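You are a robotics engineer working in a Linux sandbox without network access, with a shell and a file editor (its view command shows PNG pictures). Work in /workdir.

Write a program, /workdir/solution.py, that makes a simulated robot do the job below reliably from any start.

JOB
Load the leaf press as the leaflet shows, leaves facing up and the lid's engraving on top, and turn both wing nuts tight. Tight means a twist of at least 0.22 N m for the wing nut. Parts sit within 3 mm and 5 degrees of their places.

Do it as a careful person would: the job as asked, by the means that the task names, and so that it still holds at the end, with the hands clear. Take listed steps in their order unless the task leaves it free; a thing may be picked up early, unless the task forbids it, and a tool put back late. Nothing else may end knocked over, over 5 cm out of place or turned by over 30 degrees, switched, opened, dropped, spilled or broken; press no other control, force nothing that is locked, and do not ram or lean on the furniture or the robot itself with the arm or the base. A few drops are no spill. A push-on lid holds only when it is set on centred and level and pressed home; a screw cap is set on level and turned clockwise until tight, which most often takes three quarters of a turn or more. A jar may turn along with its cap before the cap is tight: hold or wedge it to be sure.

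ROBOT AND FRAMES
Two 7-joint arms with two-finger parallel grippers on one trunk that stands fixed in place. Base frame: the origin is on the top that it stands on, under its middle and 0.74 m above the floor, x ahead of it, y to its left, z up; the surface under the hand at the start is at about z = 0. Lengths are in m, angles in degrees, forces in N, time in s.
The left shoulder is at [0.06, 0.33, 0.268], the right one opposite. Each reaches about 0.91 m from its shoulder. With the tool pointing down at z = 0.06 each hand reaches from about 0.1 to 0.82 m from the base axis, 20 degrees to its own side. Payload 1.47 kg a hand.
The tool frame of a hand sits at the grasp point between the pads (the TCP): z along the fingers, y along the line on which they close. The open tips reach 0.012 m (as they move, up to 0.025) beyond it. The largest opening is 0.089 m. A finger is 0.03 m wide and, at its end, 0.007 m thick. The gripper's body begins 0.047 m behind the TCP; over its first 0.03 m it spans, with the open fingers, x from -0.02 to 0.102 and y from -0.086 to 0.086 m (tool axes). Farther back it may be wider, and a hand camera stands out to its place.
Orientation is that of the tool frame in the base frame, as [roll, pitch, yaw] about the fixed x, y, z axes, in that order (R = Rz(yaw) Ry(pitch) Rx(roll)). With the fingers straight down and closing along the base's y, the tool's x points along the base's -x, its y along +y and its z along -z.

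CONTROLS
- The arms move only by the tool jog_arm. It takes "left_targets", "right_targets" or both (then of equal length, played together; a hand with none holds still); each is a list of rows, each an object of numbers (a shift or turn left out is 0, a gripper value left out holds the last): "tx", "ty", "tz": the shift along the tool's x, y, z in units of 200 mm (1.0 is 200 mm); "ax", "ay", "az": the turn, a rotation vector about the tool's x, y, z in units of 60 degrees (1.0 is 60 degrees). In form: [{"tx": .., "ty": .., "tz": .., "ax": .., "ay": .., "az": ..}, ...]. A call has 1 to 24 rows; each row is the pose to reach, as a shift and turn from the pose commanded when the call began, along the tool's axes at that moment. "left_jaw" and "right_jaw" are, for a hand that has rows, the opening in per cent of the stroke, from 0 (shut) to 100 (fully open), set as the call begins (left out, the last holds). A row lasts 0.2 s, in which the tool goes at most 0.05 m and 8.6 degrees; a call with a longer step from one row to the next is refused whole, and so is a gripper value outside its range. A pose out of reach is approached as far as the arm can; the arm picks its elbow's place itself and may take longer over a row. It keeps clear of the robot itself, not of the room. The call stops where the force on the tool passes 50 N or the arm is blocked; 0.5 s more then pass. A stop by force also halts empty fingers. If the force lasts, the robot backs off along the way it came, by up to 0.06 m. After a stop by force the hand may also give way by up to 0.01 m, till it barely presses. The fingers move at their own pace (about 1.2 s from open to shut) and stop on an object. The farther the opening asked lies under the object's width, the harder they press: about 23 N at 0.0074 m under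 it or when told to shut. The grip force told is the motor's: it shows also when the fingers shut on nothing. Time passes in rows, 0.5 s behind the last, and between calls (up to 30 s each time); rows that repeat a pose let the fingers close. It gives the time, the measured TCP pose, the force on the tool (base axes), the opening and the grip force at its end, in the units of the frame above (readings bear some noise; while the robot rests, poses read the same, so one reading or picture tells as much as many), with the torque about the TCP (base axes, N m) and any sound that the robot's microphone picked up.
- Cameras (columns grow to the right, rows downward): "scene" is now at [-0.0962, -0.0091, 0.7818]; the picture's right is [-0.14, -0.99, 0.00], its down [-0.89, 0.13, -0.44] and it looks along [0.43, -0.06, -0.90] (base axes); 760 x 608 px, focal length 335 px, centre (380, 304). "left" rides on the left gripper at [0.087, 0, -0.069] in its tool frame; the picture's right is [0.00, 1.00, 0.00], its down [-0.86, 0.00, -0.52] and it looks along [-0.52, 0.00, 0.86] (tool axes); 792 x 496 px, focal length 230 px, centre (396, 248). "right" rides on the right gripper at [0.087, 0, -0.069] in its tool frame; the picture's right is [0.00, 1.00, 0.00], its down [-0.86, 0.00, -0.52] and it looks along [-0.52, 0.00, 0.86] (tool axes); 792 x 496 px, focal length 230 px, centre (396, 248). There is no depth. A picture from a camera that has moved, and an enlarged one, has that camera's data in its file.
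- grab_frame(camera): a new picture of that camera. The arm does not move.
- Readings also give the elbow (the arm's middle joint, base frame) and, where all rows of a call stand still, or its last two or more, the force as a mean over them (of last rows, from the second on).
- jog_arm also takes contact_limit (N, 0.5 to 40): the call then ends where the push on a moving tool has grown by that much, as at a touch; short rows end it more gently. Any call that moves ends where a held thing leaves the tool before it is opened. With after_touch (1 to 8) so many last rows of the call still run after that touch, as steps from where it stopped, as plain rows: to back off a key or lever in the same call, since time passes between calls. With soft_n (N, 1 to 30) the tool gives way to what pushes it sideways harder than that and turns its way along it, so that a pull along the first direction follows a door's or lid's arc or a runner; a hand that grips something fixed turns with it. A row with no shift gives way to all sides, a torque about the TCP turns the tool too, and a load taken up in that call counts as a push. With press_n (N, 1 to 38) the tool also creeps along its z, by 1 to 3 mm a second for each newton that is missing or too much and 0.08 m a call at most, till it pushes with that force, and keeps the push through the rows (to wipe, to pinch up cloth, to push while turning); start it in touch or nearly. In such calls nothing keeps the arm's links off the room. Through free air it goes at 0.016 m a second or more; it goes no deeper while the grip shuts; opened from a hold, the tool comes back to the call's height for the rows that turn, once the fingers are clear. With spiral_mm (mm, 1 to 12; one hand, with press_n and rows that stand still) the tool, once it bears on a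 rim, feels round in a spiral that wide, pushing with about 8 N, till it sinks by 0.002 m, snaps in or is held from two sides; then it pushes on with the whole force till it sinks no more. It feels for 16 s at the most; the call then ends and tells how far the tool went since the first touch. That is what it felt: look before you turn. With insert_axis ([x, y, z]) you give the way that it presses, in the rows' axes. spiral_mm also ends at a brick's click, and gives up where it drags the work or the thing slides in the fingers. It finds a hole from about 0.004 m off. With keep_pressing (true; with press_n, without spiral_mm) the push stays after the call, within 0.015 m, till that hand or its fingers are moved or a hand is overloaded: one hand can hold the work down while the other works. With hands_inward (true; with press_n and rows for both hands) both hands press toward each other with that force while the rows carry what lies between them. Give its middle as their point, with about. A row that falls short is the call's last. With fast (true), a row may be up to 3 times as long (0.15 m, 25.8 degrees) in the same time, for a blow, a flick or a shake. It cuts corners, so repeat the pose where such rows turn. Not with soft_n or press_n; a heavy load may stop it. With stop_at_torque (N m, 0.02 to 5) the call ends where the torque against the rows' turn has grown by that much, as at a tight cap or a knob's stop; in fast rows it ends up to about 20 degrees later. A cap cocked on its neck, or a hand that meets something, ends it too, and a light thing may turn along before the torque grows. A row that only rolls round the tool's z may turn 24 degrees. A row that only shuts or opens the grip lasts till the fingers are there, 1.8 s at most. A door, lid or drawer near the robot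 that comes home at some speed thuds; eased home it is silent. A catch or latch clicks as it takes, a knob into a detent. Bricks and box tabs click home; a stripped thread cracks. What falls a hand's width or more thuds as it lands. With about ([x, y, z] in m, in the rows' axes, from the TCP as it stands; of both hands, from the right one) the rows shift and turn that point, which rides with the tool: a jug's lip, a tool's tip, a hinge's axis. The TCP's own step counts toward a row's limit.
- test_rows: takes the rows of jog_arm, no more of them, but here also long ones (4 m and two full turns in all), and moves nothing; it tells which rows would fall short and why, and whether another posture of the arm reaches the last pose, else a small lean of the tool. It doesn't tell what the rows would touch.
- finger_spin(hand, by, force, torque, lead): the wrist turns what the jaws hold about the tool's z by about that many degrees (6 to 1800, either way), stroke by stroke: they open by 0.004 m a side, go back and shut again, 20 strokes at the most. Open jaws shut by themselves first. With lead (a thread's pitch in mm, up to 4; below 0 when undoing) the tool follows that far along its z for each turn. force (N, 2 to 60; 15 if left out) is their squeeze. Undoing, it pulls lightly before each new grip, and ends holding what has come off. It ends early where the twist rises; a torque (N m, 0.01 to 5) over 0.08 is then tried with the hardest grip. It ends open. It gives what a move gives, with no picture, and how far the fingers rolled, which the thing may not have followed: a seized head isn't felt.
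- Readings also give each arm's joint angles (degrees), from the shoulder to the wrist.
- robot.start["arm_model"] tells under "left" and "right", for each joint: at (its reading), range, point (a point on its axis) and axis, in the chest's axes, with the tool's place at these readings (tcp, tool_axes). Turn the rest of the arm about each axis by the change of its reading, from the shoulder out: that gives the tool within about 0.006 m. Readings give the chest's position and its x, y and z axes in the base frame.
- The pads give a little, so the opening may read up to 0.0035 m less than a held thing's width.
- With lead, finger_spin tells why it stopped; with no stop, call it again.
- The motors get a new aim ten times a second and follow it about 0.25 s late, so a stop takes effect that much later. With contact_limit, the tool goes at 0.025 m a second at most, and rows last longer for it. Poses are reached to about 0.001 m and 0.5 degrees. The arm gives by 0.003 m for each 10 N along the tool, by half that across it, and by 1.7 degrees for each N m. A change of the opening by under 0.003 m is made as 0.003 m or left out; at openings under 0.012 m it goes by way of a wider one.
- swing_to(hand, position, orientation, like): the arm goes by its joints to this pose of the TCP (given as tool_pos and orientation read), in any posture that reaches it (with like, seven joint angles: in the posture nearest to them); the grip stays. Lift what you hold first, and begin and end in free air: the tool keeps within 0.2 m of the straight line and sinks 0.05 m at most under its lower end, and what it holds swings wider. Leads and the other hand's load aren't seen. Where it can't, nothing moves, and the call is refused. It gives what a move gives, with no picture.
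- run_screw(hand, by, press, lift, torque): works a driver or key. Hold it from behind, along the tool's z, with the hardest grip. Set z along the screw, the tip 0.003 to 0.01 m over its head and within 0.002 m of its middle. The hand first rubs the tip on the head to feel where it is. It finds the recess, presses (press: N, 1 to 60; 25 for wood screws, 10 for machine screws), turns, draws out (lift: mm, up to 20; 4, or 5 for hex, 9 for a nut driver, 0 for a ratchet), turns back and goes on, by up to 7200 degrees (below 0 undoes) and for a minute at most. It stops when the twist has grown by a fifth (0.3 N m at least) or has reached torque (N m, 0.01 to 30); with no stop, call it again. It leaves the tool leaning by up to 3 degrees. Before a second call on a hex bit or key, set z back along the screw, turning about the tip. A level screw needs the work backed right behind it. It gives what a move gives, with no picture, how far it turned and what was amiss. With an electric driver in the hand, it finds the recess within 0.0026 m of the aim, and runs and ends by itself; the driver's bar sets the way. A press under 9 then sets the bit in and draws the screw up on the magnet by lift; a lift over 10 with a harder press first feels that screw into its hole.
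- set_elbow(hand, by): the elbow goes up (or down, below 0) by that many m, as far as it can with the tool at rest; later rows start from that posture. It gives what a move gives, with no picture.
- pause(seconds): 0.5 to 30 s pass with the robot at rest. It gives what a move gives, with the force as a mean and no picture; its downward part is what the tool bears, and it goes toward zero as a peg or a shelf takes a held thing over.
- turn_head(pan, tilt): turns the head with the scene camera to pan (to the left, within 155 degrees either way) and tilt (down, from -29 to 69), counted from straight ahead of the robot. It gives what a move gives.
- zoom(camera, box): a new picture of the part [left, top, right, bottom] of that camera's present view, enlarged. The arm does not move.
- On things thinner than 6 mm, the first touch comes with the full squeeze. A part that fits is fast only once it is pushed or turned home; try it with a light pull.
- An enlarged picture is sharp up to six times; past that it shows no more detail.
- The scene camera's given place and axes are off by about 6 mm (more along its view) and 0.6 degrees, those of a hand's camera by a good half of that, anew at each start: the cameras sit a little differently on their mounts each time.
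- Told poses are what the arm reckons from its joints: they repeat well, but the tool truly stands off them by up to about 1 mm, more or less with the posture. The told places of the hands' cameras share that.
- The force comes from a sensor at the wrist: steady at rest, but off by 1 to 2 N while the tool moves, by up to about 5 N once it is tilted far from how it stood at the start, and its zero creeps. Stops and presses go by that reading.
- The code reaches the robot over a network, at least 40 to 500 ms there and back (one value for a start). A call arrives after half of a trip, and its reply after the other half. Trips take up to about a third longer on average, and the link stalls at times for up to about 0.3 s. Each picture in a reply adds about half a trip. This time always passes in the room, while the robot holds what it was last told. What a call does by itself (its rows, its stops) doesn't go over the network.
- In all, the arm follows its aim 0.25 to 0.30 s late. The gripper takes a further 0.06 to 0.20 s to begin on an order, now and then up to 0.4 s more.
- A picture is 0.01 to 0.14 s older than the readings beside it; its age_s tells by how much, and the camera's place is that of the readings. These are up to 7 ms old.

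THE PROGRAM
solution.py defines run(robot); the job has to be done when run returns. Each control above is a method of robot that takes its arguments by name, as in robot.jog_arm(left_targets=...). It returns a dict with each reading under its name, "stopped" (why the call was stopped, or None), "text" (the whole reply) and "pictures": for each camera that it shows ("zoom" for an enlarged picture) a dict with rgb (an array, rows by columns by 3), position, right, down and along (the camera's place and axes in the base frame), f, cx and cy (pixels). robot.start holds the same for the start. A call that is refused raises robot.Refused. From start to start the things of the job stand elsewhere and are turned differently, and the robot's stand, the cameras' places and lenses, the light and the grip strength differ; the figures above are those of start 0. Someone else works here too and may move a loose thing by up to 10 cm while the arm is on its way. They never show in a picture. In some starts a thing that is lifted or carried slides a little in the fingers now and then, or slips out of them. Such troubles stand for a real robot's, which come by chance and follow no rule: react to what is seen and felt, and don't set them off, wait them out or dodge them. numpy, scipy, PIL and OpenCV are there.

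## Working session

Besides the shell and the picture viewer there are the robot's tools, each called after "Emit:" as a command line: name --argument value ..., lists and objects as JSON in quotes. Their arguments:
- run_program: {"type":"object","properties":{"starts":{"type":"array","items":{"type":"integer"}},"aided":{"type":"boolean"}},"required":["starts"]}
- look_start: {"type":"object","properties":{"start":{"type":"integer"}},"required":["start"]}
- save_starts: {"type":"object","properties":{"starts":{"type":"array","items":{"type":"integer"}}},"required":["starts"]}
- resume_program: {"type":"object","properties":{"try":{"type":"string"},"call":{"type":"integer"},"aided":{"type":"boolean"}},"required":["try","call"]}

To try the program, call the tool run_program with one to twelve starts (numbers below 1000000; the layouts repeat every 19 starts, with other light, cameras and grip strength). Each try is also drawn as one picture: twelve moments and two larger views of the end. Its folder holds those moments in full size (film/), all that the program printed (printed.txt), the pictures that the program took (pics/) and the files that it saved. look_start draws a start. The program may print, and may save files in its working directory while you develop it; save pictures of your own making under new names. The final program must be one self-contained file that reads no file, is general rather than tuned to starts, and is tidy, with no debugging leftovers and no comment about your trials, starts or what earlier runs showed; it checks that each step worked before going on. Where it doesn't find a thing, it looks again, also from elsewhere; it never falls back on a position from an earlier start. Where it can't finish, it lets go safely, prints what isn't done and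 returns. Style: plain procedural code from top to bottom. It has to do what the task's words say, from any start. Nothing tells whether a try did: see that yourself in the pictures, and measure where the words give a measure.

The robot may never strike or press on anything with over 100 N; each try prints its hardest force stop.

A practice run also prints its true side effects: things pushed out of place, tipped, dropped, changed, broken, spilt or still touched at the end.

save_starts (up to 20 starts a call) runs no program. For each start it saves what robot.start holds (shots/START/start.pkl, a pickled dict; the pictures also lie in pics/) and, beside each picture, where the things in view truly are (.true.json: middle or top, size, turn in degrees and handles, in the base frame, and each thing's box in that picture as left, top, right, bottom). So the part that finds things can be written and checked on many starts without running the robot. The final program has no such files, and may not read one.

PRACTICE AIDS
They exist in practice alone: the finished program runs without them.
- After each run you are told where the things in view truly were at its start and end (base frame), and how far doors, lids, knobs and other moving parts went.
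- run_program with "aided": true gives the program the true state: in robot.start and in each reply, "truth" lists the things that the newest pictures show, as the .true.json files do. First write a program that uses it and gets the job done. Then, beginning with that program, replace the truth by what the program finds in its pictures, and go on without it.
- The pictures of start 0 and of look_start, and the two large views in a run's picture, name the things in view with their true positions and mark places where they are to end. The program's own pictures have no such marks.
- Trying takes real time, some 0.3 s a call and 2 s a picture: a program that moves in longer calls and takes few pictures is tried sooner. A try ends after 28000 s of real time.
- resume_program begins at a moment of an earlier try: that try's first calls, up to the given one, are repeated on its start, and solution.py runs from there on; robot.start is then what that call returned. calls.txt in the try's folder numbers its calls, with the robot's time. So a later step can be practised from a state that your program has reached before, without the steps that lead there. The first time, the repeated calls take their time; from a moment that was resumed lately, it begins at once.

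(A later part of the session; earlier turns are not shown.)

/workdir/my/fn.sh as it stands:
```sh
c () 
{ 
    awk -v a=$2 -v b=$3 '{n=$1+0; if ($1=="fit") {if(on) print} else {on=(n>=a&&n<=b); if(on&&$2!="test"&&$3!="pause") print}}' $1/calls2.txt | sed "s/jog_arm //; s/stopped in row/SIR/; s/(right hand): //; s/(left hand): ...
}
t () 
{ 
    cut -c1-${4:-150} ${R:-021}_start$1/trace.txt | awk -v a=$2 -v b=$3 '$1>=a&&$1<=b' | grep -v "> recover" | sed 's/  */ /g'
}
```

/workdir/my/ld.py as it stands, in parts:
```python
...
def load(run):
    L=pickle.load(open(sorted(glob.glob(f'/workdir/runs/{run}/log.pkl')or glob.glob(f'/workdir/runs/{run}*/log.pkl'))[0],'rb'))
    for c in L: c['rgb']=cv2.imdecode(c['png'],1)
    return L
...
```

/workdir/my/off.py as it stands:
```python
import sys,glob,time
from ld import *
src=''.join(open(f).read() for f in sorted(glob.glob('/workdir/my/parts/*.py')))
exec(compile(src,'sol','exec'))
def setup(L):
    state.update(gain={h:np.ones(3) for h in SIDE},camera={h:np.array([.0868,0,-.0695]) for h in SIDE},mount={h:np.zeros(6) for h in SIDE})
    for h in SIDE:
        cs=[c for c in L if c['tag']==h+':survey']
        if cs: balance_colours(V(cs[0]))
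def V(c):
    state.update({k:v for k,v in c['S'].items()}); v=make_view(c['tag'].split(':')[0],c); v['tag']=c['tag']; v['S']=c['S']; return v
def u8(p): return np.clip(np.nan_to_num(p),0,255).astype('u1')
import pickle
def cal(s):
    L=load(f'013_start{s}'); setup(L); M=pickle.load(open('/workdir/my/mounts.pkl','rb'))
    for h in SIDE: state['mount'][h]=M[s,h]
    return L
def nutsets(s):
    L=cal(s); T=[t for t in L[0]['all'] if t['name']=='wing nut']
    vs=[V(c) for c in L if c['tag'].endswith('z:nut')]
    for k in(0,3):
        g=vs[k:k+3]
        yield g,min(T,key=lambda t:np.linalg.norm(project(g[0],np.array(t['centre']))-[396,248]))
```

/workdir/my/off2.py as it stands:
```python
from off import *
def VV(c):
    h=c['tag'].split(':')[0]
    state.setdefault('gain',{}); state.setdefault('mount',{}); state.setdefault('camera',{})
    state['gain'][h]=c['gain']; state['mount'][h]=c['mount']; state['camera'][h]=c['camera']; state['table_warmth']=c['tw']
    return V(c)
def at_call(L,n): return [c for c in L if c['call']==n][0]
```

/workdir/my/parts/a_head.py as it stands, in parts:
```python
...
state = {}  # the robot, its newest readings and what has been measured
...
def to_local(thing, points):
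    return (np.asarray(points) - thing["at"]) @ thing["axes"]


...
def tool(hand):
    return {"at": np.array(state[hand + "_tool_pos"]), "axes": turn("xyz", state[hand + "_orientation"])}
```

```bash
cd /workdir/runs; . ../my/fn.sh; c 027_start22 264 268 | cut -c1-170; c 027_start32 312 316| cut -c1-170; c 027_start33 128 133| cut -c1-170; c 027_start21 155 160| cut -c1-170;  c 027_start21 195 203| cut -c1-170; echo; for f in 02[017]_start*/trace.txt; do awk -v f=$f '/= pick /{k=$6; o=$(NF-2); g=$NF; n[k]++} /STOP.*left the tool/{d[k]++; print f,$1,k,g} END{for(k in n) print "TOT",k,n[k],d[k]+0}' $f; done | awk '$1=="TOT"{n[$2]+=$3;d[$2]+=$4;next}{print}END{for(k in n)print k,n[k],d[k]}'
```

```text
264 429.9 right n3 {cl: 6} [399.7,-13.5,48.7] [-179.8,-0.3,92.0] F[0.2,0.4,-0.3] T0.0 o0.0681 g0.1 J[71,18,-28,129,15,35,-60]  
265 431.8 right n6 {cl: 3} [399.8,-13.3,43.0] [-179.9,-0.3,92.0] F[0.6,0.6,0.1] T0.0 o0.0681 g0.1 J[70,19,-27,129,16,34,-60]  
266 433.9 right n1 {'right_jaw': 55} [399.8,-13.4,43.6] [-179.9,-0.3,92.0] F[0.1,0.3,-0.2] T0.0 o0.0504 g2.4 J[70,19,-27,129,16,34,-60] SIR 1 the held thing left the tool
267 435.2 right n5 {} [400.4,-12.8,124.4] [180.0,-0.2,92.0] F[0.0,0.3,0.2] T0.0 o0.0492 g0.0 J[72,8,-30,127,6,46,-53] SIR 3 the held thing left the tool; the commanded po
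312 493.1 left n3 {cl: 6} [429.9,97.5,48.7] [-180.0,0.0,-89.9] F[0.2,0.1,-0.1] T-0.01 o0.068 g0.1 J[-16,18,47,135,-24,35,-41]  
313 495.0 left n6 {cl: 3} [430.5,97.2,44.4] [-179.9,0.0,-89.9] F[0.1,0.1,0.0] T0.0 o0.068 g0.1 J[-15,19,46,135,-25,34,-40]  
314 496.4 left n1 {'left_jaw': 55} [430.5,97.2,44.7] [-179.9,0.0,-89.9] F[0.1,0.0,1.0] T0.0 o0.0504 g2.5 J[-15,19,46,135,-25,34,-40]  
315 498.2 left n5 {} [430.2,97.3,128.6] [179.9,0.0,-89.8] F[0.0,0.0,-0.2] T0.0 o0.0491 g0.1 J[-24,4,56,132,-4,46,-55] SIR 5 the held thing left the tool; the commanded po
128 178.2 left n3 {cl: 6} [231.7,-310.1,49.9] [-179.7,-24.0,-89.9] F[0.2,1.1,0.7] T-0.01 o0.068 g0.1 J[-80,-43,151,99,56,27,-55]  
129 180.1 left n6 {cl: 3} [231.2,-312.1,45.1] [-179.7,-24.0,-89.9] F[0.1,1.0,0.9] T-0.01 o0.068 g0.0 J[-80,-44,151,98,56,27,-55]  
130 181.3 left n1 {'left_jaw': 55} [231.2,-312.1,45.5] [-179.7,-24.0,-89.9] F[0.1,1.4,1.5] T-0.02 o0.0504 g3.0 J[-80,-44,151,98,56,27,-55]  
131 183.0 left n5 {} [231.8,-312.0,129.1] [-179.7,-24.0,-89.9] F[0.1,1.6,0.7] T-0.02 o0.0504 g2.5 J[-74,-36,142,99,48,35,-48]  
132 184.6 left n10 {} [290.9,-170.6,128.7] [-179.7,-24.2,-90.1] F[-0.1,0.8,0.5] T0.0 o0.0488 g0.0 J[-76,-16,140,125,48,27,-64] SIR 5 the held thing left the tool; the com
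156 275.8 left n3 {cl: 6} [227.6,-277.4,49.6] [-179.9,-24.2,-90.3] F[-0.1,-0.2,-0.1] T0.02 o0.0681 g0.0 J[41,40,32,110,-37,16,7]  
157 277.8 left n6 {cl: 3} [227.8,-279.7,45.3] [-179.8,-24.2,-90.3] F[0.1,-0.5,0.1] T0.01 o0.0681 g0.1 J[41,40,32,109,-37,16,7]  
158 279.4 left n1 {'left_jaw': 55} [227.9,-279.6,45.7] [-179.8,-24.2,-90.3] F[-0.6,2.5,4.1] T0.01 o0.0449 g12.8 J[41,40,32,109,-37,16,7]  
159 280.4 left n5 {} [227.5,-279.3,72.7] [-179.8,-24.0,-90.3] F[0.6,0.1,-0.3] T-0.03 o0.0504 g1.7 J[39,38,36,110,-35,19,5] SIR 2 the held thing left the tool; the command
160 281.9 left n4 {} [227.4,-279.1,130.1] [-179.6,-24.0,-90.3] F[0.0,-0.3,-0.4] T0.0 o0.0483 g0.0 J[34,32,42,109,-29,25,2] SIR 4 the held thing left the tool; the command
195 337.3 left n3 {cl: 6} [227.4,-278.4,49.7] [-179.9,-24.0,-92.0] F[0.1,-0.4,0.0] T0.0 o0.0676 g0.1 J[40,40,33,109,-36,16,4]  
196 339.3 left n6 {cl: 3} [227.5,-280.3,44.3] [-179.9,-24.0,-92.0] F[0.0,-0.4,-0.2] T0.01 o0.0676 g0.0 J[41,41,33,109,-36,16,4]  
197 340.9 left n1 {'left_jaw': 55} [227.5,-280.2,44.7] [-179.9,-24.0,-92.0] F[-0.1,-0.3,0.5] T-0.01 o0.0499 g2.8 J[41,41,33,109,-36,16,4]  
198 342.7 left n5 {} [227.1,-280.5,129.8] [-179.9,-24.0,-92.0] F[0.1,-0.3,-0.5] T0.0 o0.0499 g2.3 J[32,33,44,109,-30,26,0]  
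199 345.4 left n10 {} [345.1,-28.6,104.9] [-179.8,-24.1,-90.1] F[0.3,-0.6,-0.3] T-0.02 o0.0499 g2.7 J[-40,23,83,145,-16,16,-36]  
   fit [345.2 -49.6  83.4] lean 3.3 sup 0.59
202 348.7 left n3 {} [345.4,-29.0,130.0] [-179.8,-24.1,-90.1] F[0.0,-0.5,-0.4] T0.0 o0.0499 g2.4 J[-49,23,93,144,-16,21,-35]  
203 351.6 left n10 {} [227.8,-280.9,129.2] [179.8,-24.0,-91.8] F[0.3,-0.4,-0.1] T-0.02 o0.0499 g2.3 J[34,33,42,109,-27,26,-2]  

021_start11/trace.txt 419 washer 25.9
021_start13/trace.txt 812 nut 24.0
021_start18/trace.txt 447 green 17.8
021_start18/trace.txt 533 green 17.5
021_start2/trace.txt 365 lid 18.8
027_start21/trace.txt 159 felt 12.8
027_start21/trace.txt 160 felt 12.8
027_start21/trace.txt 571 nut 22.6
027_start22/trace.txt 266 green 18.3
027_start22/trace.txt 267 felt 2.4
027_start23/trace.txt 175 base 17.0
027_start26/trace.txt 926 nut 25.5
027_start32/trace.txt 315 felt 2.5
027_start33/trace.txt 132 felt 3.0
027_start35/trace.txt 533 nut 28.1
027_start36/trace.txt 165 red 18.0
base 20 1
washer 37 1
nut 69 4
felt 50 5
red 20 1
lid 20 1
yellow 19 0
green 20 3
```

```bash
cd /workdir/runs; . ../my/fn.sh; R=027; t 29 120 200 | cut -c1-130; c 027_start29 150 175 | cut -c1-170; t 26 440 500 | cut -c1-130;  t 26 603 650 | cut -c1-130
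```

```text
 120 180.9 > move_plate base
 129 196.1 = find_bolt [0. 0.] s 0.57
 130 196.1 = find_bolt [-0.36 0. ] s 0.42
 130 196.1 = examine ? base [ 390.2 -126.3 24. ] yaw 155.8 lean 0.0 | err [-0.8 -0.3] yaw -0.2 tilt 0 z [0.009, 0.073]
 137 210.4 = pick r base [-0.1 -0. 10.1] yaw -204 lean 0 o 0.0538 g 15.7
 138 210.4 = low_carry 0.042
 151 230.0 = find_bolt [-0.12 -0.24] s 0.88
 152 230.0 = find_bolt [-0.12 0.24] s 0.77
 152 230.0 = examine r base [340.9 -85.4 24. ] yaw 87.5 lean 0.0 | err [-0.1 -0.4] yaw 0.5 tilt 0 z [0.009, 0.073]
 159 245.4 = fit_plate merit 0.87
 159 245.4 = examine ? felt [ 224.7 -292.5 27. ] yaw 87.7 lean 0.0 | err [-0.3 -1.5] yaw -0.3 tilt 0 z [0.021, 0.027]
 168 250.5 = find_bolt [0. 0.] s 0.72
 169 250.5 = find_bolt [0. 0.24] s 0.43
 169 250.5 = examine l base [341.3 -85.3 24. ] yaw 87.5 lean 0.0 | err [ 0.3 -0.3] yaw 0.5 tilt 0 z [0.009, 0.073]
 176 263.7 = pick l felt [ 1.4 0. 20.6] yaw 88 lean 24 o 0.0503 g 2.6
 180 269.3 = measure_held_plate [ 7.34 0.4 23.04] [ 0.51 -23.94 -0.11]
 180 269.3 = find_bolt [-0.24 -0.48] s 0.76
 186 277.2 = measure_held_plate [10.73 0.51 25.14] [ 0.51 -23.65 -0.06]
 194 287.9 = measure_held_plate [12.5 0.36 25.97] [ 0.78 -24.12 -0.19]
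153 235.7 right n21 {} [252.9,-780.0,300.6] [-179.6,0.1,89.9] F[-0.2,0.1,-1.0] T0.0 o0.0675 g0.0 J[35,-23,-89,102,-24,80,-139]  
154 238.4 swing_to right n0 {} [249.9,-779.8,299.3] [-179.9,0.2,90.0] F[0.4,1.1,-0.8] T0.01 o0.0675 g0.0 J[-52,2,-16,103,0,75,-157]  
157 244.1 left n24 {} [243.8,-260.9,187.4] [-179.9,0.1,-119.9] F[0.2,-0.3,0.1] T0.0 o0.0304 g0.1 J[39,41,50,80,-32,74,-30]  
   fit [ 226.3 -294.7    6. ] lean 0.0 sup 0.13
   fit [ 225.7 -293.5   15. ] lean 0.0 sup 0.75
   fit [ 224.7 -292.5   27. ] lean 0.0 sup 0.87
   fit [ 224.5 -292.4   29.6] lean 0.1 sup 1.00
165 249.1 left n10 {} [342.4,-48.3,184.4] [180.0,-0.3,-90.0] F[0.3,-0.4,0.1] T0.0 o0.0304 g0.0 J[-3,6,58,121,-6,56,-33]  
   fit [341.3 -81.1  15. ] lean 0.0 sup 0.86
   fit [341.3 -85.4  24. ] lean 0.0 sup 0.99
   fit [341.3 -85.3  24.2] lean 0.4 sup 0.99
170 253.9 left n10 {'left_jaw': 76} [225.5,-271.9,129.8] [179.8,-23.7,-92.3] F[1.1,0.0,0.1] T-0.05 o0.0683 g0.1 J[31,32,45,111,-28,26,-2]  
   fit [ 224.8 -291.1   27.2] lean 0.1 sup 1.00
173 259.3 left n3 {cl: 6} [225.4,-280.9,49.2] [-179.8,-24.1,-92.5] F[1.3,0.4,0.3] T-0.06 o0.0683 g0.1 J[40,41,34,109,-38,17,5]  
174 261.1 left n6 {cl: 3} [225.9,-282.9,44.1] [-179.8,-24.1,-92.5] F[1.2,0.2,0.4] T-0.05 o0.0683 g0.1 J[40,42,34,108,-38,16,5]  
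175 262.6 left n1 {'left_jaw': 55} [225.5,-282.8,45.4] [-179.8,-24.1,-92.5] F[0.9,0.2,1.0] T-0.05 o0.0503 g1.3 J[40,42,34,108,-38,17,5]  
 447 816.0 = find_bolt [ 0.24 -0.72] s 0.39
 448 816.0 = find_bolt [ 0.12 -0.48] s 0.42
 448 816.0 = examine l base [346. -72.9 24. ] yaw 89.7 lean 0.0 | err [0. 0.1] yaw -0.3 tilt 0 z [0.009, 0.073]
 448 816.0 > load_layer 6
 452 823.5 = examine ? lid [325.3 136.9 33. ] yaw 89.9 lean 0.0 | err [ 0.3 -0.1] yaw -0.1 tilt 0 z [0.021, 0.033]
 459 837.8 = pick l lid [0.4 0. 8. ] yaw -270 lean 0 o 0.054 g 17.9
 463 844.1 = measure_held_plate [ 0.12 0.19 16.54] [-0.13 -1.44 0.05]
 463 844.1 = find_bolt [0. 0.24] s 0.61
 472 860.4 = measure_held_plate [ 0.12 0.18 16.4 ] [ 0.11 -1.49 0.06]
 477 868.1 = measure_held_plate [ 0.09 0.08 16.41] [ 0.08 -1.46 0.09]
 482 876.1 = measure_held_plate [ 0.02 0.1 16.37] [ 0.06 -1.45 0.07]
 487 883.8 = measure_held_plate [ 0.17 0.08 16.45] [-0.12 -1.35 0.1 ]
 492 891.7 = measure_held_plate [ 0.16 0.09 16.47] [-0.11 -1.35 0.09]
 497 899.4 = measure_held_plate [ 0.11 0.13 16.37] [-0.2 -1.38 0.07]
 603 1089.3 > load_layer 6
 608 1096.7 = examine ? lid [325.5 137.2 33. ] yaw 89.9 lean 0.0 | err [0.5 0.2] yaw -0.1 tilt 0 z [0.021, 0.033]
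 613 1103.4 = fit_plate merit 1.18
 614 1103.4 = find_bolt [ 0.48 -0.6 ] s 0.48
 615 1103.4 = find_bolt [-0.24 -0.24] s 0.51
 615 1103.4 = examine l base [346.4 -91.3 24. ] yaw 89.9 lean 0.0 | err [ 0.4 -0.3] yaw -0.1 tilt 0 z [0.009, 0.073]
 621 1119.7 = pick l lid [0.2 0. 8. ] yaw 90 lean 0 o 0.054 g 17.5
 625 1126.0 = measure_held_plate [-0.11 0.15 7.57] [-0.05 -0.17 0.05]
 625 1126.0 = find_bolt [-0.24 0.12] s 0.56
 633 1142.1 = measure_held_plate [-0.1 0.06 7.4 ] [ 0.08 -0.2 0.09]
 633 1142.1 = slip_over_bolts at [-0.1 0.5 -9.1]
 643 1155.9 = find_bolt [0.24 0.12] s 0.60
 644 1155.9 = find_bolt [0.12 0.6 ] s 0.45
 644 1155.9 = examine l base [346.4 -91.4 24. ] yaw 89.9 lean 0.0 | err [ 0.4 -0.4] yaw -0.1 tilt 0 z [0.009, 0.073]
 644 1155.9 > load_washer 0
 648 1163.2 = washer_in_view [ 0.2 -0.6 0. ]
 648 1163.2 = examine l washer [230.2 -49.1 22. ] yaw 0.0 lean 0.0 | err [ 0.2 -0.1] yaw -90.0 tilt 0 z [0.018, 0.022]
```

```bash
cd /workdir/my; cat t8.py | head -30; cat > t32.py <<'E'
from off2 import *
L=load('027_start29')
for c in L:
    if 176<=c['call']<=310 and c['truth']:
        state.update(c['S']); T=tool('left')
        f=[t for t in c['truth'] if 'felt' in t['name'] and t['centre'][2]>0.05]; b=[t for t in c['truth'] if 'base' in t['name']]
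        if f: print(c['call'],np.round(to_local(T,f[0]['centre'])*1e3,1),f[0]['centre'],f[0]['tilt'],b and (b[0]['centre'],b[0]['yaw']))
E
python t32.py | head -12; grep measure_held ../runs/027_start29/trace.txt | head -8 | sed 's/  */ /g'; python t8.py 027_start29:180 027_start29:186 027_start29:194 027_start29:308
```

```text
from off2 import *
ims=[]
for a in sys.argv[1:]:
    r,n=a.split(':'); L=load(r); c=[c for c in L if c['call']<=int(n)][-1]; ims.append(c['rgb'])
mont(ims,2,sc=0.8)
180 [-1.  -0.3 23.3] [0.343, -0.049, 0.084] 0 ([0.341, -0.085, 0.041], 87.0)
186 [-1.4 -0.4 22.7] [0.342, -0.078, 0.076] 1 ([0.341, -0.085, 0.041], 87.0)
194 [-0.5  0.1 22.1] [0.342, -0.075, 0.077] 0 ([0.341, -0.085, 0.041], 87.0)
204 [-0.9 -0.2 22.5] [0.342, -0.071, 0.076] 0 ([0.341, -0.085, 0.041], 87.0)
210 [-1.1 -0.1 22.3] [0.344, -0.069, 0.076] 0 ([0.341, -0.085, 0.041], 87.0)
215 [-0.9  0.3 22.5] [0.341, -0.068, 0.076] 1 ([0.341, -0.085, 0.041], 87.0)
220 [-1.1  0.5 22.3] [0.343, -0.068, 0.076] 1 ([0.341, -0.085, 0.041], 87.0)
230 [-1.4  0.4 22.1] [0.341, -0.068, 0.076] 1 ([0.341, -0.085, 0.041], 87.0)
235 [-0.9 -0.2 22.2] [0.344, -0.067, 0.076] 1 ([0.341, -0.085, 0.041], 87.0)
241 [-0.7 -0.5 22.2] [0.342, -0.066, 0.076] 0 ([0.341, -0.085, 0.041], 87.0)
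250 [-1.3  0.3 22. ] [0.341, -0.068, 0.076] 0 ([0.341, -0.085, 0.041], 87.0)
258 [-1.7 -0.5 22. ] [0.343, -0.065, 0.076] 1 ([0.341, -0.085, 0.041], 87.0)
 180 269.3 = measure_held_plate [ 7.34 0.4 23.04] [ 0.51 -23.94 -0.11]
 186 277.2 = measure_held_plate [10.73 0.51 25.14] [ 0.51 -23.65 -0.06]
 194 287.9 = measure_held_plate [12.5 0.36 25.97] [ 0.78 -24.12 -0.19]
 204 301.9 = measure_held_plate [15.02 0.37 27. ] [ 1.29 -24.62 -0.18]
 210 309.6 = measure_held_plate [16.17 0.26 27.58] [ 0.39 -24.54 -0.18]
 215 315.4 = measure_held_plate [16.79 0.28 27.95] [ 0.59 -24.48 -0.23]
 220 321.4 = measure_held_plate [16.63 0.3 27.89] [ 0.37 -24.47 -0.27]
 230 335.5 = measure_held_plate [16.47 0.38 27.6 ] [ 0.72 -24.74 -0.23]
```

View /workdir/my/m.png

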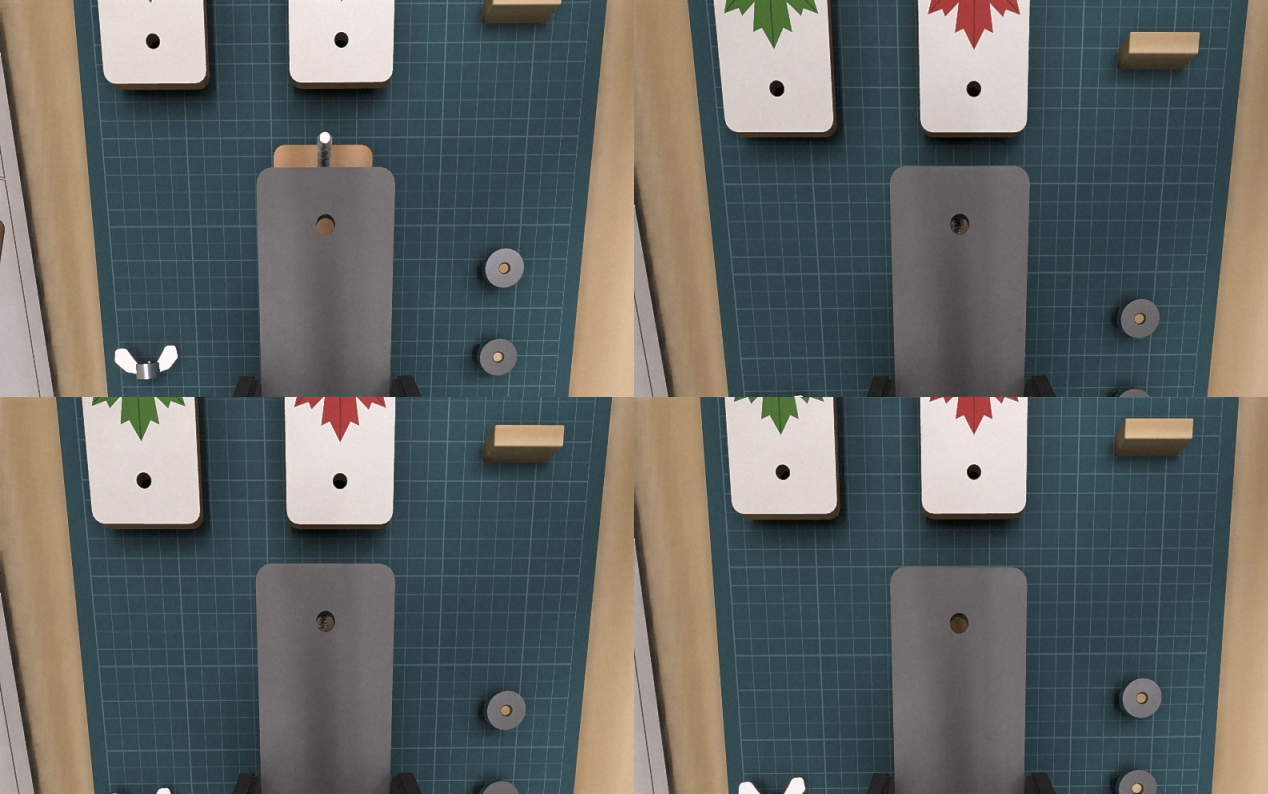

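```bash
cd /workdir/runs; ls | tr '\n' ' ' | sed 's/_start/:/g' | cut -c1-900; echo; grep -h "pick . felt" 01*/trace.txt 02[01]*/trace.txt | awk '{print $(NF-2),$NF}' | sort | uniq -c | tr '\n' ';'; echo; grep -n "felt" 01[4-9]_start0/solution.py | grep -i "squeeze\|0\.04" | cut -c1-200; . ../my/fn.sh;  c 027_start25 440 451 | cut -c1-170;  c 027_start21 526 536 | cut -c1-170; R=027; t 21 500 525; t 25 400 439 | grep nut
```

```text
002:0 003:0 004:0 005:0 006:0 007:0 008:0 009:0 010:0 011:0 012:0 013:14 013:17 013:18 013:2 013:5 013:8 014:2 015:0 016:0 017:0 017:1 017:17 017:18 017:2 017:8 018:0 018:1 018:11 018:17 018:5 018:8 019:0 020:0 021:1 021:11 021:13 021:14 021:15 021:16 021:17 021:18 021:2 021:5 021:8 021:9 022:17 023:17 024:17 025:1 025:12 025:13 025:14 025:15 025:16 025:17 025:18 025:2 025:5 025:8 025:9 026:13 027:21 027:22 027:23 027:25 027:26 027:29 027:31 027:32 027:33 027:35 027:36 027:37 

      1 0.0451 17.5;      1 0.0464 6.0;      1 0.0476 5.1;      1 0.0481 4.3;      1 0.0482 3.9;      1 0.0483 3.6;      1 0.0483 4.0;      1 0.0484 3.5;      1 0.0484 3.9;      2 0.0484 4.0;      1 0.0484 4.2;      1 0.0484 4.5;      1 0.0484 4.7;      1 0.0485 3.8;      1 0.0485 4.0;      1 0.0485 4.2;      1 0.0488 3.6;      1 0.0488 4.2;      1 0.0489 3.4;      1 0.0489 3.5;      1 0.0489 3.8;      1 0.0489 3.9;      1 0.0489 4.0;      1 0.0489 4.1;      1 0.0489 4.2;      1 0.0489 4.3;      2 0.0489 4.8;      1 0.049 3.3;      1 0.049 4.2;      1 0.049 4.7;      1 0.0496 3.0;      3 0.0497 3.0;      1 0.0497 3.2;      1 0.0499 2.2;      1 0.0499 2.7;      1 0.0499 3.0;      1 0.05 2.2;      1 0.05 2.4;      2 0.05 2.8;      1 0.05 3.5;      1 0.0501 2.7;      1 0.0504 1.8;      1 0.0504 10.1;      1 0.0504 2.3;      1 0.0504 2.7;      1 0.0505 2.5;      1 0.0508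 7.1;      1 0.0511 10.7;
015_start0/solution.py:1087:                    options.append({"poses": [pose], "opening": 0.068, "width": WIDTH, "least": 0.044 if kind == "felt" else 0.05,
015_start0/solution.py:1088:                                    "squeeze": 0.047 if kind == "felt" else 0.052, "on_floor": spare < 0.001,
016_start0/solution.py:1090:                    options.append({"poses": [pose], "opening": 0.068, "width": WIDTH, "least": 0.044 if kind == "felt" else 0.05,
016_start0/solution.py:1091:                                    "squeeze": 0.047 if kind == "felt" else 0.052, "on_floor": spare < 0.001,
017_start0/solution.py:1102:                    options.append({"poses": [pose], "opening": 0.068, "width": WIDTH, "least": 0.044 if kind == "felt" else 0.05,
017_start0/solution.py:1103:                                    "squeeze": 0.047 if kind == "felt" else 0.052, "on_floor": spare < 0.001,
018_start0/solution.py:1164:                    options.append({"poses": [pose], "opening": 0.068, "width": WIDTH, "least": 0.044 if kind == "felt" else 0.05,
018_start0/solution.py:1165:                                    "squeeze": 0.047 if kind == "felt" else 0.052, "on_floor": spare < 0.001,
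019_start0/solution.py:1167:                                    "squeeze": 0.049 if kind == "felt" else 0.051, "on_floor": spare < 0.001,
440 615.9 left n17 {} [301.0,420.3,340.4] [-179.9,0.1,-89.9] F[-0.3,-0.3,-0.3] T0.01 o0.034 g0.0 J[21,-50,-25,134,-19,94,-86]  
441 617.4 swing_to left n0 {} [300.3,420.1,339.8] [179.9,0.1,-90.0] F[-0.2,-0.5,-0.6] T0.01 o0.034 g0.0 J[-19,-43,-1,135,-1,89,-110]  
443 622.9 right n24 {'right_jaw': 33} [151.3,-31.7,129.4] [179.9,-0.1,9.0] F[0.3,0.5,-0.1] T0.0 o0.0299 g0.1 J[-1,-65,68,151,59,78,17]  
444 624.2 right n4 {'right_jaw': 33} [152.6,-30.9,130.2] [180.0,0.0,8.9] F[0.1,0.2,0.0] T0.01 o0.0299 g0.1 J[-1,-64,68,151,59,78,17]  
445 626.0 set_elbow right n0 {} [152.7,-31.1,130.2] [179.9,-0.1,9.0] F[-0.4,0.3,0.0] T0.0 o0.0299 g0.1 J[49,-24,24,156,13,47,54]  
446 630.5 right n3 {cl: 6} [151.6,-31.1,31.7] [179.9,0.0,9.0] F[-0.1,0.1,0.2] T0.0 o0.0299 g0.0 J[45,-5,30,161,6,23,60]  
447 633.1 right n9 {cl: 3} [151.5,-30.7,24.3] [179.9,0.0,9.0] F[-0.3,0.3,0.6] T0.0 o0.0299 g0.1 J[44,-2,30,161,3,21,62] SIR 9 force
448 634.5 right n4 {} [151.4,-30.5,25.4] [179.9,0.0,9.0] F[-0.2,0.5,0.2] T0.0 o0.0299 g0.1 J[44,-3,30,161,4,21,62]  
449 635.9 right n1 {'right_jaw': 0} [151.5,-30.5,25.3] [-179.9,0.4,9.0] F[0.0,0.6,0.4] T0.0 o0.0 g21.3 J[44,-3,30,161,5,22,60]  
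450 637.3 right n1 {'right_jaw': 33} [151.5,-30.5,25.3] [-179.9,0.4,9.0] F[0.0,0.6,0.3] T0.0 o0.0299 g0.0 J[44,-3,30,161,5,22,60]  
451 638.0 right n1 {'right_jaw': 33} [151.5,-30.5,25.3] [-179.9,0.4,9.0] F[-0.1,0.5,0.3] T0.01 o0.0299 g0.0 J[44,-3,30,161,5,22,60]  
526 852.1 left n19 {} [298.3,419.2,338.9] [-179.8,0.1,-89.8] F[-0.2,-0.2,-0.5] T0.01 o0.0336 g0.2 J[27,-53,-27,134,-22,95,-82]  
527 854.0 swing_to left n0 {} [300.2,419.8,339.8] [179.9,-0.1,-90.0] F[-0.3,-0.4,-0.6] T0.0 o0.0336 g0.1 J[-19,-43,-1,135,-1,89,-110]  
529 859.9 right n24 {'right_jaw': 34} [479.0,-62.2,129.2] [-179.9,-0.2,-165.4] F[1.1,-0.1,-0.5] T0.01 o0.0299 g0.1 J[0,15,34,119,-11,50,-154]  
530 861.3 right n3 {'right_jaw': 34} [478.4,-62.4,130.6] [179.8,0.4,-165.5] F[0.7,-0.1,-0.3] T0.01 o0.0299 g0.0 J[0,14,34,120,-10,49,-154]  
531 865.7 right n3 {cl: 6} [478.7,-62.4,40.1] [-179.9,-0.3,-165.4] F[0.8,0.3,-0.3] T0.02 o0.0299 g0.0 J[4,25,30,121,-20,38,-148]  
532 868.1 right n8 {cl: 3} [479.3,-62.0,34.3] [180.0,-0.2,-165.4] F[0.7,-0.1,0.2] T0.02 o0.0299 g0.1 J[4,26,29,121,-21,37,-148] SIR 8 force
533 869.8 right n4 {} [479.3,-61.8,35.2] [-179.9,-0.2,-165.4] F[0.6,0.5,-0.2] T0.02 o0.0299 g0.0 J[4,26,29,121,-21,38,-148]  
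534 871.4 right n1 {'right_jaw': 0} [480.5,-61.8,38.0] [-179.9,0.0,-165.4] F[1.0,-0.7,4.4] T0.01 o0.0 g16.5 J[4,26,29,121,-20,38,-148]  
535 873.2 right n1 {'right_jaw': 34} [480.4,-61.8,38.1] [-179.9,0.0,-165.4] F[0.7,0.1,-0.3] T0.01 o0.0299 g0.1 J[4,26,29,121,-20,38,-148]  
536 874.2 right n1 {'right_jaw': 33} [480.4,-61.8,38.2] [-179.9,0.0,-165.4] F[0.6,0.2,-0.3] T0.02 o0.0299 g0.1 J[4,26,29,121,-20,38,-148]  
 507 825.2 = washer_in_view [ 0.1 -0.5 -0. ]
 507 825.2 > load_nut 0
 511 829.5 = fit_plate merit 1.36
 512 829.5 = find_bolt [0.12 0.48] s 0.56
 513 829.5 = find_bolt [0.36 0.48] s 0.29
 513 829.5 = examine l base [346.1 -74.7 24. ] yaw 90.0 lean 0.0 | err [ 0.1 -0.7] yaw 0.0 tilt 0 z [0.009, 0.073]
 513 829.5 > fetch_nut left
 525 844.6 = fit_nut score 158 nut [483.7 -61.1 7.9] yaw 14.6 lean 93.5 | err [-0.3 -0.1] yaw -0.4 tilt 95 z [-0.005, 0.021]
 525 844.6 = examine l nut [483.7 -61.1 7.9] yaw 14.6 lean 93.5 | err [-0.3 -0.1] yaw -0.4 tilt 95 z [-0.005, 0.021]
 525 844.6 > tip_over left nut
 525 844.6 = first_in_reach left none of 0
 525 844.6 = tip_over False
 525 844.6 > move_nut nut
 525 844.6 = first_in_reach right none of 0
 525 844.6 = first_in_reach left none of 0
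 421 593.4 > load_nut 0
 427 597.0 > fetch_nut left
 439 609.8 = fit_nut score 166 nut [152. -31.3 6.6] yaw 9.0 lean 90.0 | err [-1. -0.3] yaw 0.0 tilt 90 z [0.0, 0.014]
 439 609.8 = examine l nut [152. -31.3 6.6] yaw 9.0 lean 90.0 | err [-1. -0.3] yaw 0.0 tilt 90 z [0.0, 0.014]
 439 609.8 > tip_over left nut
 439 609.8 > move_nut nut
```

```bash
cd /workdir/runs; . ../my/fn.sh; R=027; t 37 640 740 | grep -v find_bolt; c 027_start37 694 726 | cut -c1-170; t 25 690 790 | grep -v find_bolt
```

```text
 648 1032.4 STOP stopped in row 9 (left hand): the torque grew by the amount asked; the commanded pose is now the measured one
 648 1032.4 > tighten left
 653 1037.8 = tighten True
 655 1040.6 = run_down {0: np.float64(2206.5991273290824)}
 655 1040.6 > load_nut 1
 660 1044.2 = examine l base [ 309.6 -179.4 24. ] yaw 84.0 lean 0.0 | err [0.6 0.6] yaw -0.0 tilt 0 z [0.009, 0.073]
 660 1044.2 > fetch_nut left
 687 1062.3 = fit_nut score 161 nut [ 109.4 -230.8 6.6] yaw -140.1 lean 90.0 | err [0.4 0.2] yaw -0.1 tilt 90 z [0.0, 0.014]
 687 1062.3 = examine l nut [ 109.4 -230.8 6.6] yaw -140.1 lean 90.0 | err [0.4 0.2] yaw -0.1 tilt 90 z [0.0, 0.014]
 687 1062.3 > tip_over left nut
 687 1062.3 = first_in_reach left none of 2
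 687 1062.3 = tip_over False
 687 1062.3 > move_nut nut
 702 1080.5 = pick l nut [-12.3 -0. 23.7] yaw -11 lean 46 o 0.0288 g 26.0
 703 1080.5 = low_carry 0.080
 715 1109.8 REFUSED swing_to it found no way there; nothing moved
 715 1109.8 !! examine swing_to was refused: it found no way there; nothing moved
 715 1109.8 > load_nut 1
 721 1122.5 = examine l base [ 308.9 -183.7 24. ] yaw 83.9 lean 0.0 | err [-0.1 -3.7] yaw -0.1 tilt 0 z [0.009, 0.073]
 721 1122.5 > fetch_nut left
 724 1134.4 REFUSED swing_to it found no way there; nothing moved
 724 1134.4 !! examine swing_to was refused: it found no way there; nothing moved
 724 1134.4 > load_nut 1
 730 1147.1 = examine l base [ 308.9 -179.9 24. ] yaw 84.0 lean 0.0 | err [-0.1 0.1] yaw -0.0 tilt 0 z [0.009, 0.073]
 730 1147.1 > fetch_nut left
699 1071.5 left n21 {'left_jaw': 46} [143.5,-226.9,128.9] [-166.8,-44.9,159.6] F[-1.2,0.3,-0.3] T0.04 o0.0408 g0.0 J[29,53,53,86,4,73,-123]  
700 1076.1 left n3 {cl: 6} [126.5,-225.8,38.1] [-166.9,-45.0,160.1] F[-1.0,0.4,-0.3] T0.05 o0.0408 g0.0 J[32,60,49,90,1,63,-126]  
701 1079.0 left n11 {cl: 3} [119.1,-225.4,30.7] [-166.9,-45.0,160.1] F[-0.9,0.2,-0.2] T0.03 o0.0408 g0.0 J[32,60,49,91,1,61,-126]  
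702 1080.5 left n1 {'left_jaw': 0} [118.9,-225.5,31.1] [-166.8,-45.0,160.0] F[-1.6,0.2,1.0] T0.03 o0.0288 g26.0 J[32,60,49,91,1,61,-126]  
704 1082.2 left n4 {} [118.4,-225.4,79.9] [-166.9,-45.0,160.1] F[-1.1,0.2,-0.6] T0.04 o0.0288 g26.2 J[30,56,52,92,3,65,-123]  
705 1087.3 left n22 {} [219.7,-79.1,79.8] [-166.4,-44.7,-90.5] F[0.6,0.1,-0.6] T-0.05 o0.0288 g25.3 J[-3,74,84,156,42,-72,-97]  
706 1089.2 left n1 {cl: 6} [217.9,-77.9,48.3] [-166.7,-45.1,-89.8] F[0.5,-0.1,-0.5] T-0.04 o0.0288 g25.3 J[0,77,76,156,34,-74,-94]  
707 1092.2 left n15 {cl: 3} [218.6,-78.3,40.5] [-166.6,-45.2,-89.9] F[0.3,-0.1,0.2] T-0.02 o0.0288 g25.9 J[0,78,74,156,32,-74,-94] SIR 12 force
708 1093.3 left n2 {} [218.6,-78.3,40.5] [-166.6,-45.2,-89.9] F[0.3,0.1,0.0] T-0.04 o0.0288 g25.7 J[0,78,74,156,32,-74,-94]  
709 1094.6 left n1 {'left_jaw': 46} [218.5,-78.3,41.4] [-167.3,-45.0,-89.4] F[0.2,0.1,-0.5] T-0.01 o0.0413 g0.0 J[0,77,75,156,33,-73,-94]  
710 1096.1 left n4 {} [217.8,-78.1,91.6] [-167.3,-45.0,-89.4] F[0.2,0.2,-0.6] T-0.01 o0.0413 g0.0 J[-3,72,86,157,45,-71,-95]  
711 1097.6 left n4 {} [217.6,-78.2,149.8] [-167.2,-45.2,-89.5] F[0.4,0.1,-0.6] T-0.04 o0.0413 g0.1 J[-7,68,100,155,60,-69,-100]  
712 1103.1 left n24 {} [279.8,168.6,249.8] [-175.4,-22.9,92.0] F[-0.5,0.5,-0.8] T-0.01 o0.0413 g0.1 J[-13,16,69,114,158,-84,-21]  
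713 1108.6 left n24 {} [299.5,420.4,339.7] [179.9,0.0,-89.7] F[-0.1,0.7,-0.7] T0.0 o0.0413 g0.0 J[-139,22,136,114,165,-83,92]  
714 1109.8 left n3 {} [300.4,420.1,339.4] [179.9,0.1,-90.3] F[-0.1,0.6,-0.8] T0.01 o0.0413 g0.0 J[-138,22,136,114,165,-83,92]  
717 1115.6 left n24 {} [297.2,145.3,281.7] [179.9,-0.1,105.1] F[-0.2,0.5,-0.6] T0.01 o0.0413 g0.1 J[-70,13,118,114,168,-72,-23]  
718 1121.1 left n24 {} [281.5,-153.9,224.7] [-180.0,-0.4,-44.9] F[0.0,0.7,-0.4] T0.02 o0.0413 g0.1 J[46,60,67,46,126,-95,-137]  
   fit [ 308.  -175.6   54. ] lean 0.0 sup 0.50
   fit [ 309.9 -180.6   63. ] lean 0.0 sup 0.86
   fit [ 310.  -180.5   62.4] lean 0.3 sup 0.90
722 1128.9 left n24 {} [315.6,201.0,292.0] [-179.5,-0.3,134.7] F[0.0,0.5,-0.7] T0.01 o0.0413 g0.2 J[-81,18,122,115,165,-75,1]  
723 1134.4 left n24 {} [299.6,419.3,341.0] [-179.7,0.0,-90.1] F[0.0,0.7,-0.6] T0.01 o0.0413 g0.1 J[-137,24,136,114,164,-84,93]  
726 1140.1 left n24 {} [296.2,142.8,280.6] [180.0,-0.5,105.1] F[0.0,0.6,-0.3] T0.01 o0.0413 g0.2 J[-63,14,114,114,166,-73,-19]  
 706 1053.2 STOP stopped in row 9 (left hand): the torque grew by the amount asked; the commanded pose is now the measured one
 706 1053.2 > tighten left
 712 1059.1 = tighten True
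 714 1061.8 = run_down {0: np.float64(2209.596509331749)}
 714 1061.8 > load_nut 1
 719 1065.2 = examine l base [386.9 -86.3 24. ] yaw 58.3 lean 0.0 | err [-0.1 -0.3] yaw 0.3 tilt 0 z [0.009, 0.073]
 719 1065.2 > fetch_nut left
 731 1081.1 = fit_nut score 154 nut [82.6 21.9 5.3] yaw 60.2 lean 117.0 | err [-0.4 0.9] yaw -0.8 tilt 117 z [-0.005, 0.016]
 731 1081.1 = examine l nut [82.6 21.9 5.3] yaw 60.2 lean 117.0 | err [-0.4 0.9] yaw -0.8 tilt 117 z [-0.005, 0.016]
 731 1081.1 > stand_up nut
 731 1081.1 = first_in_reach left none of 0
 731 1081.1 = stand_up False
 731 1081.1 > move_nut nut
 739 1099.1 = pick l nut [-10.1 0. 21.8] yaw -30 lean 45 o 0.0357 g 27.3
 769 1099.1 = first_in_reach left none of 101
 769 1099.1 !! move_nut there is no room to lay a wing nut down
 782 1125.9 > load_nut 1
 786 1131.1 = fit_plate merit 1.14
 787 1131.1 = examine l base [386.9 -86.1 24. ] yaw 58.3 lean 0.0 | err [-0.1 -0.1] yaw 0.3 tilt 0 z [0.009, 0.073]
 787 1131.1 > fetch_nut left
```

```bash
cd /workdir/runs; . ../my/fn.sh; R=027; grep -h "swing_to" 027_start37/calls2.txt | tail -5 | cut -c1-170;  c 027_start37 731 735 | cut -c1-170; awk '$1>=740&&$1<=769' 027_start25/calls2.txt | cut -c1-230 | sed 's/left hand would fall short: //' | awk 'NR%5==1'; t 25 790 860 | grep -v find_bolt; c 027_start25 733 739 | cut -c1-170;  grep -c set_elbow 027*/calls2.txt | tr '\n' ' '
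```

```text
265 427.0 swing_to right n0 {} [249.9, -780.3, 299.7] [-179.8, 0.2, 90.0] F[0.3, -0.4, 1.0] T0.0 o0.068 g0.0 J[-51, 2, -16, 103, 0, 75, -157]  
309 494.2 swing_to left n0 {} [300.2, 420.2, 339.7] [-180.0, 0.1, -89.8] F[-0.2, 0.0, -0.2] T0.01 o0.068 g0.1 J[-18, -44, -1, 135, -1, 89, -109]  
355 570.6 swing_to right n0 {} [249.9, -780.0, 300.0] [-179.8, 0.0, 90.0] F[-0.3, -0.9, 0.6] T0.0 o0.068 g0.0 J[-53, 2, -14, 103, 0, 75, -157]  
733 1167.3 swing_to left n0 {} [299.9, 420.0, 340.1] [179.9, 0.1, -90.0] F[-0.1, 0.6, -0.3] T0.02 o0.0413 g0.1 J[-19, -44, -1, 135, -1, 89, -109]  
904 1477.8 swing_to left n0 {} [300.1, 419.9, 339.6] [180.0, -0.1, -89.9] F[0.3, 0.5, -0.1] T0.02 o0.046 g0.0 J[-19, -44, -1, 135, -1, 89, -109]  
731 1153.5 left n24 {} [308.3,191.7,292.4] [179.8,-0.3,131.0] F[-0.3,0.6,-0.2] T0.01 o0.0413 g0.0 J[-79,18,123,116,164,-75,1]  
732 1158.9 left n24 {} [300.3,419.8,340.5] [-180.0,0.0,-90.2] F[-0.1,0.8,-0.5] T0.02 o0.0413 g0.0 J[-136,23,135,114,164,-84,93]  
733 1167.3 swing_to left n0 {} [299.9,420.0,340.1] [179.9,0.1,-90.0] F[-0.1,0.6,-0.3] T0.02 o0.0413 g0.1 J[-19,-44,-1,135,-1,89,-109]  
735 1171.2 left n15 {} [223.3,1.4,197.1] [180.0,-0.1,-90.0] F[-0.2,0.9,-0.6] T0.01 o0.0413 g0.0 J[-5,-39,60,138,36,68,-56]  
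740 test left row 6, 7, 8, 9, 10, 13, 14 (row 6: the arm would meet the robot's body; short by 0.009 m and 26.0 degrees; another posture of the arm reaches the last pose)
745 test left row 6, 7, 8, 9, 10, 13, 14, 15, 16, 17 (row 6: the arm would meet the robot's body; short by 0.009 m and 26.0 degrees; another posture of the arm reaches the last pose)
750 test left row 6, 7, 8, 9, 10, 13, 14, 15, 16, 17 (row 6: the arm would meet the robot's body; short by 0.009 m and 26.0 degrees; another posture of the arm reaches the last pose)
755 test left row 6, 7, 8, 9, 10, 13, 14, 15, 16 (row 6: the arm would meet the robot's body; short by 0.009 m and 26.0 degrees; another posture of the arm reaches the last pose)
760 test left row 6, 7, 8, 9, 10, 13, 14, 15, 16 (row 6: the arm would meet the robot's body; short by 0.009 m and 26.0 degrees; another posture of the arm reaches the last pose)
765 test left row 6, 7, 8, 9, 10, 13, 14 (row 6: the arm would meet the robot's body; short by 0.009 m and 26.0 degrees; another posture of the arm reaches the last pose)
 800 1147.1 = fit_nut score 157 nut [81.2 24.6 6.6] yaw -119.6 lean 93.6 | err [-0.8 -0.4] yaw 0.4 tilt 90 z [-0.005, 0.018]
 800 1147.1 = examine l nut [81.2 24.6 6.6] yaw -119.6 lean 93.6 | err [-0.8 -0.4] yaw 0.4 tilt 90 z [-0.005, 0.018]
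 800 1147.1 > tip_over left nut
 800 1147.1 = first_in_reach left none of 0
 800 1147.1 = tip_over False
 800 1147.1 > move_nut nut
 807 1165.8 = pick l nut [12.9 -0. 19.6] yaw -165 lean 12 o 0.0289 g 28.0
 808 1165.8 = first_in_reach left cost 0.5 crowd 0.0 of 155
 808 1165.8 = low_carry 0.069
 828 1191.4 = fit_nut score 160 nut [311.4 -32. 15.4] yaw 88.6 lean 91.9 | err [-0.6 -1. ] yaw -0.4 tilt 90 z [0.004, 0.027]
 828 1191.4 = examine l nut [311.4 -32. 15.4] yaw 88.6 lean 91.9 | err [-0.6 -1. ] yaw -0.4 tilt 90 z [0.004, 0.027]
 828 1191.4 > tip_over left nut
 834 1204.6 = tip_over True
 846 1215.9 = fit_nut score 84 nut [313.6 -33.1 14.3] yaw 85.7 lean 117.0 | err [-1.4 -0.1] yaw -3.3 tilt 117 z [0.004, 0.025]
 846 1215.9 = examine l nut [313.6 -33.1 14.3] yaw 85.7 lean 117.0 | err [-1.4 -0.1] yaw -3.3 tilt 117 z [0.004, 0.025]
 846 1215.9 > stand_up nut
 852 1229.6 = pick l nut [-10. -0. 20.7] yaw -184 lean 0 o 0.0357 g 26.5
735 1088.8 left n24 {'left_jaw': 52} [110.8,5.9,130.7] [-179.8,-44.9,150.1] F[0.0,0.1,-1.2] T0.01 o0.0459 g0.0 J[75,11,-11,125,25,85,-158]  
736 1089.9 left n3 {'left_jaw': 52} [111.2,5.7,129.2] [179.6,-45.1,150.5] F[-0.2,0.1,-1.0] T0.0 o0.0459 g0.0 J[75,11,-11,125,25,85,-158]  
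737 1094.6 left n3 {cl: 6} [95.4,14.5,34.4] [-179.8,-45.0,150.0] F[-0.1,0.3,-1.1] T0.02 o0.0459 g0.0 J[76,22,-10,130,30,71,-165]  
738 1097.4 left n11 {cl: 3} [88.8,17.9,27.2] [-179.8,-45.0,150.0] F[-0.2,0.1,-1.0] T0.0 o0.0459 g0.1 J[76,22,-9,131,31,70,-165]  
739 1099.1 left n1 {'left_jaw': 0} [89.5,17.3,27.8] [-180.0,-45.1,150.1] F[0.0,1.1,2.7] T-0.01 o0.0357 g27.3 J[76,22,-9,130,30,70,-165]  
027_start21/calls2.txt:18 027_start22/calls2.txt:6 027_start23/calls2.txt:8 027_start25/calls2.txt:16 027_start26/calls2.txt:17 027_start29/calls2.txt:10 027_start31/calls2.txt:10 027_start32/calls2.txt:12 027_start33/calls2.txt:5 027_start35/calls2.txt:10 027_start36/calls2.txt:9 027_start37/calls2.txt:6 
```

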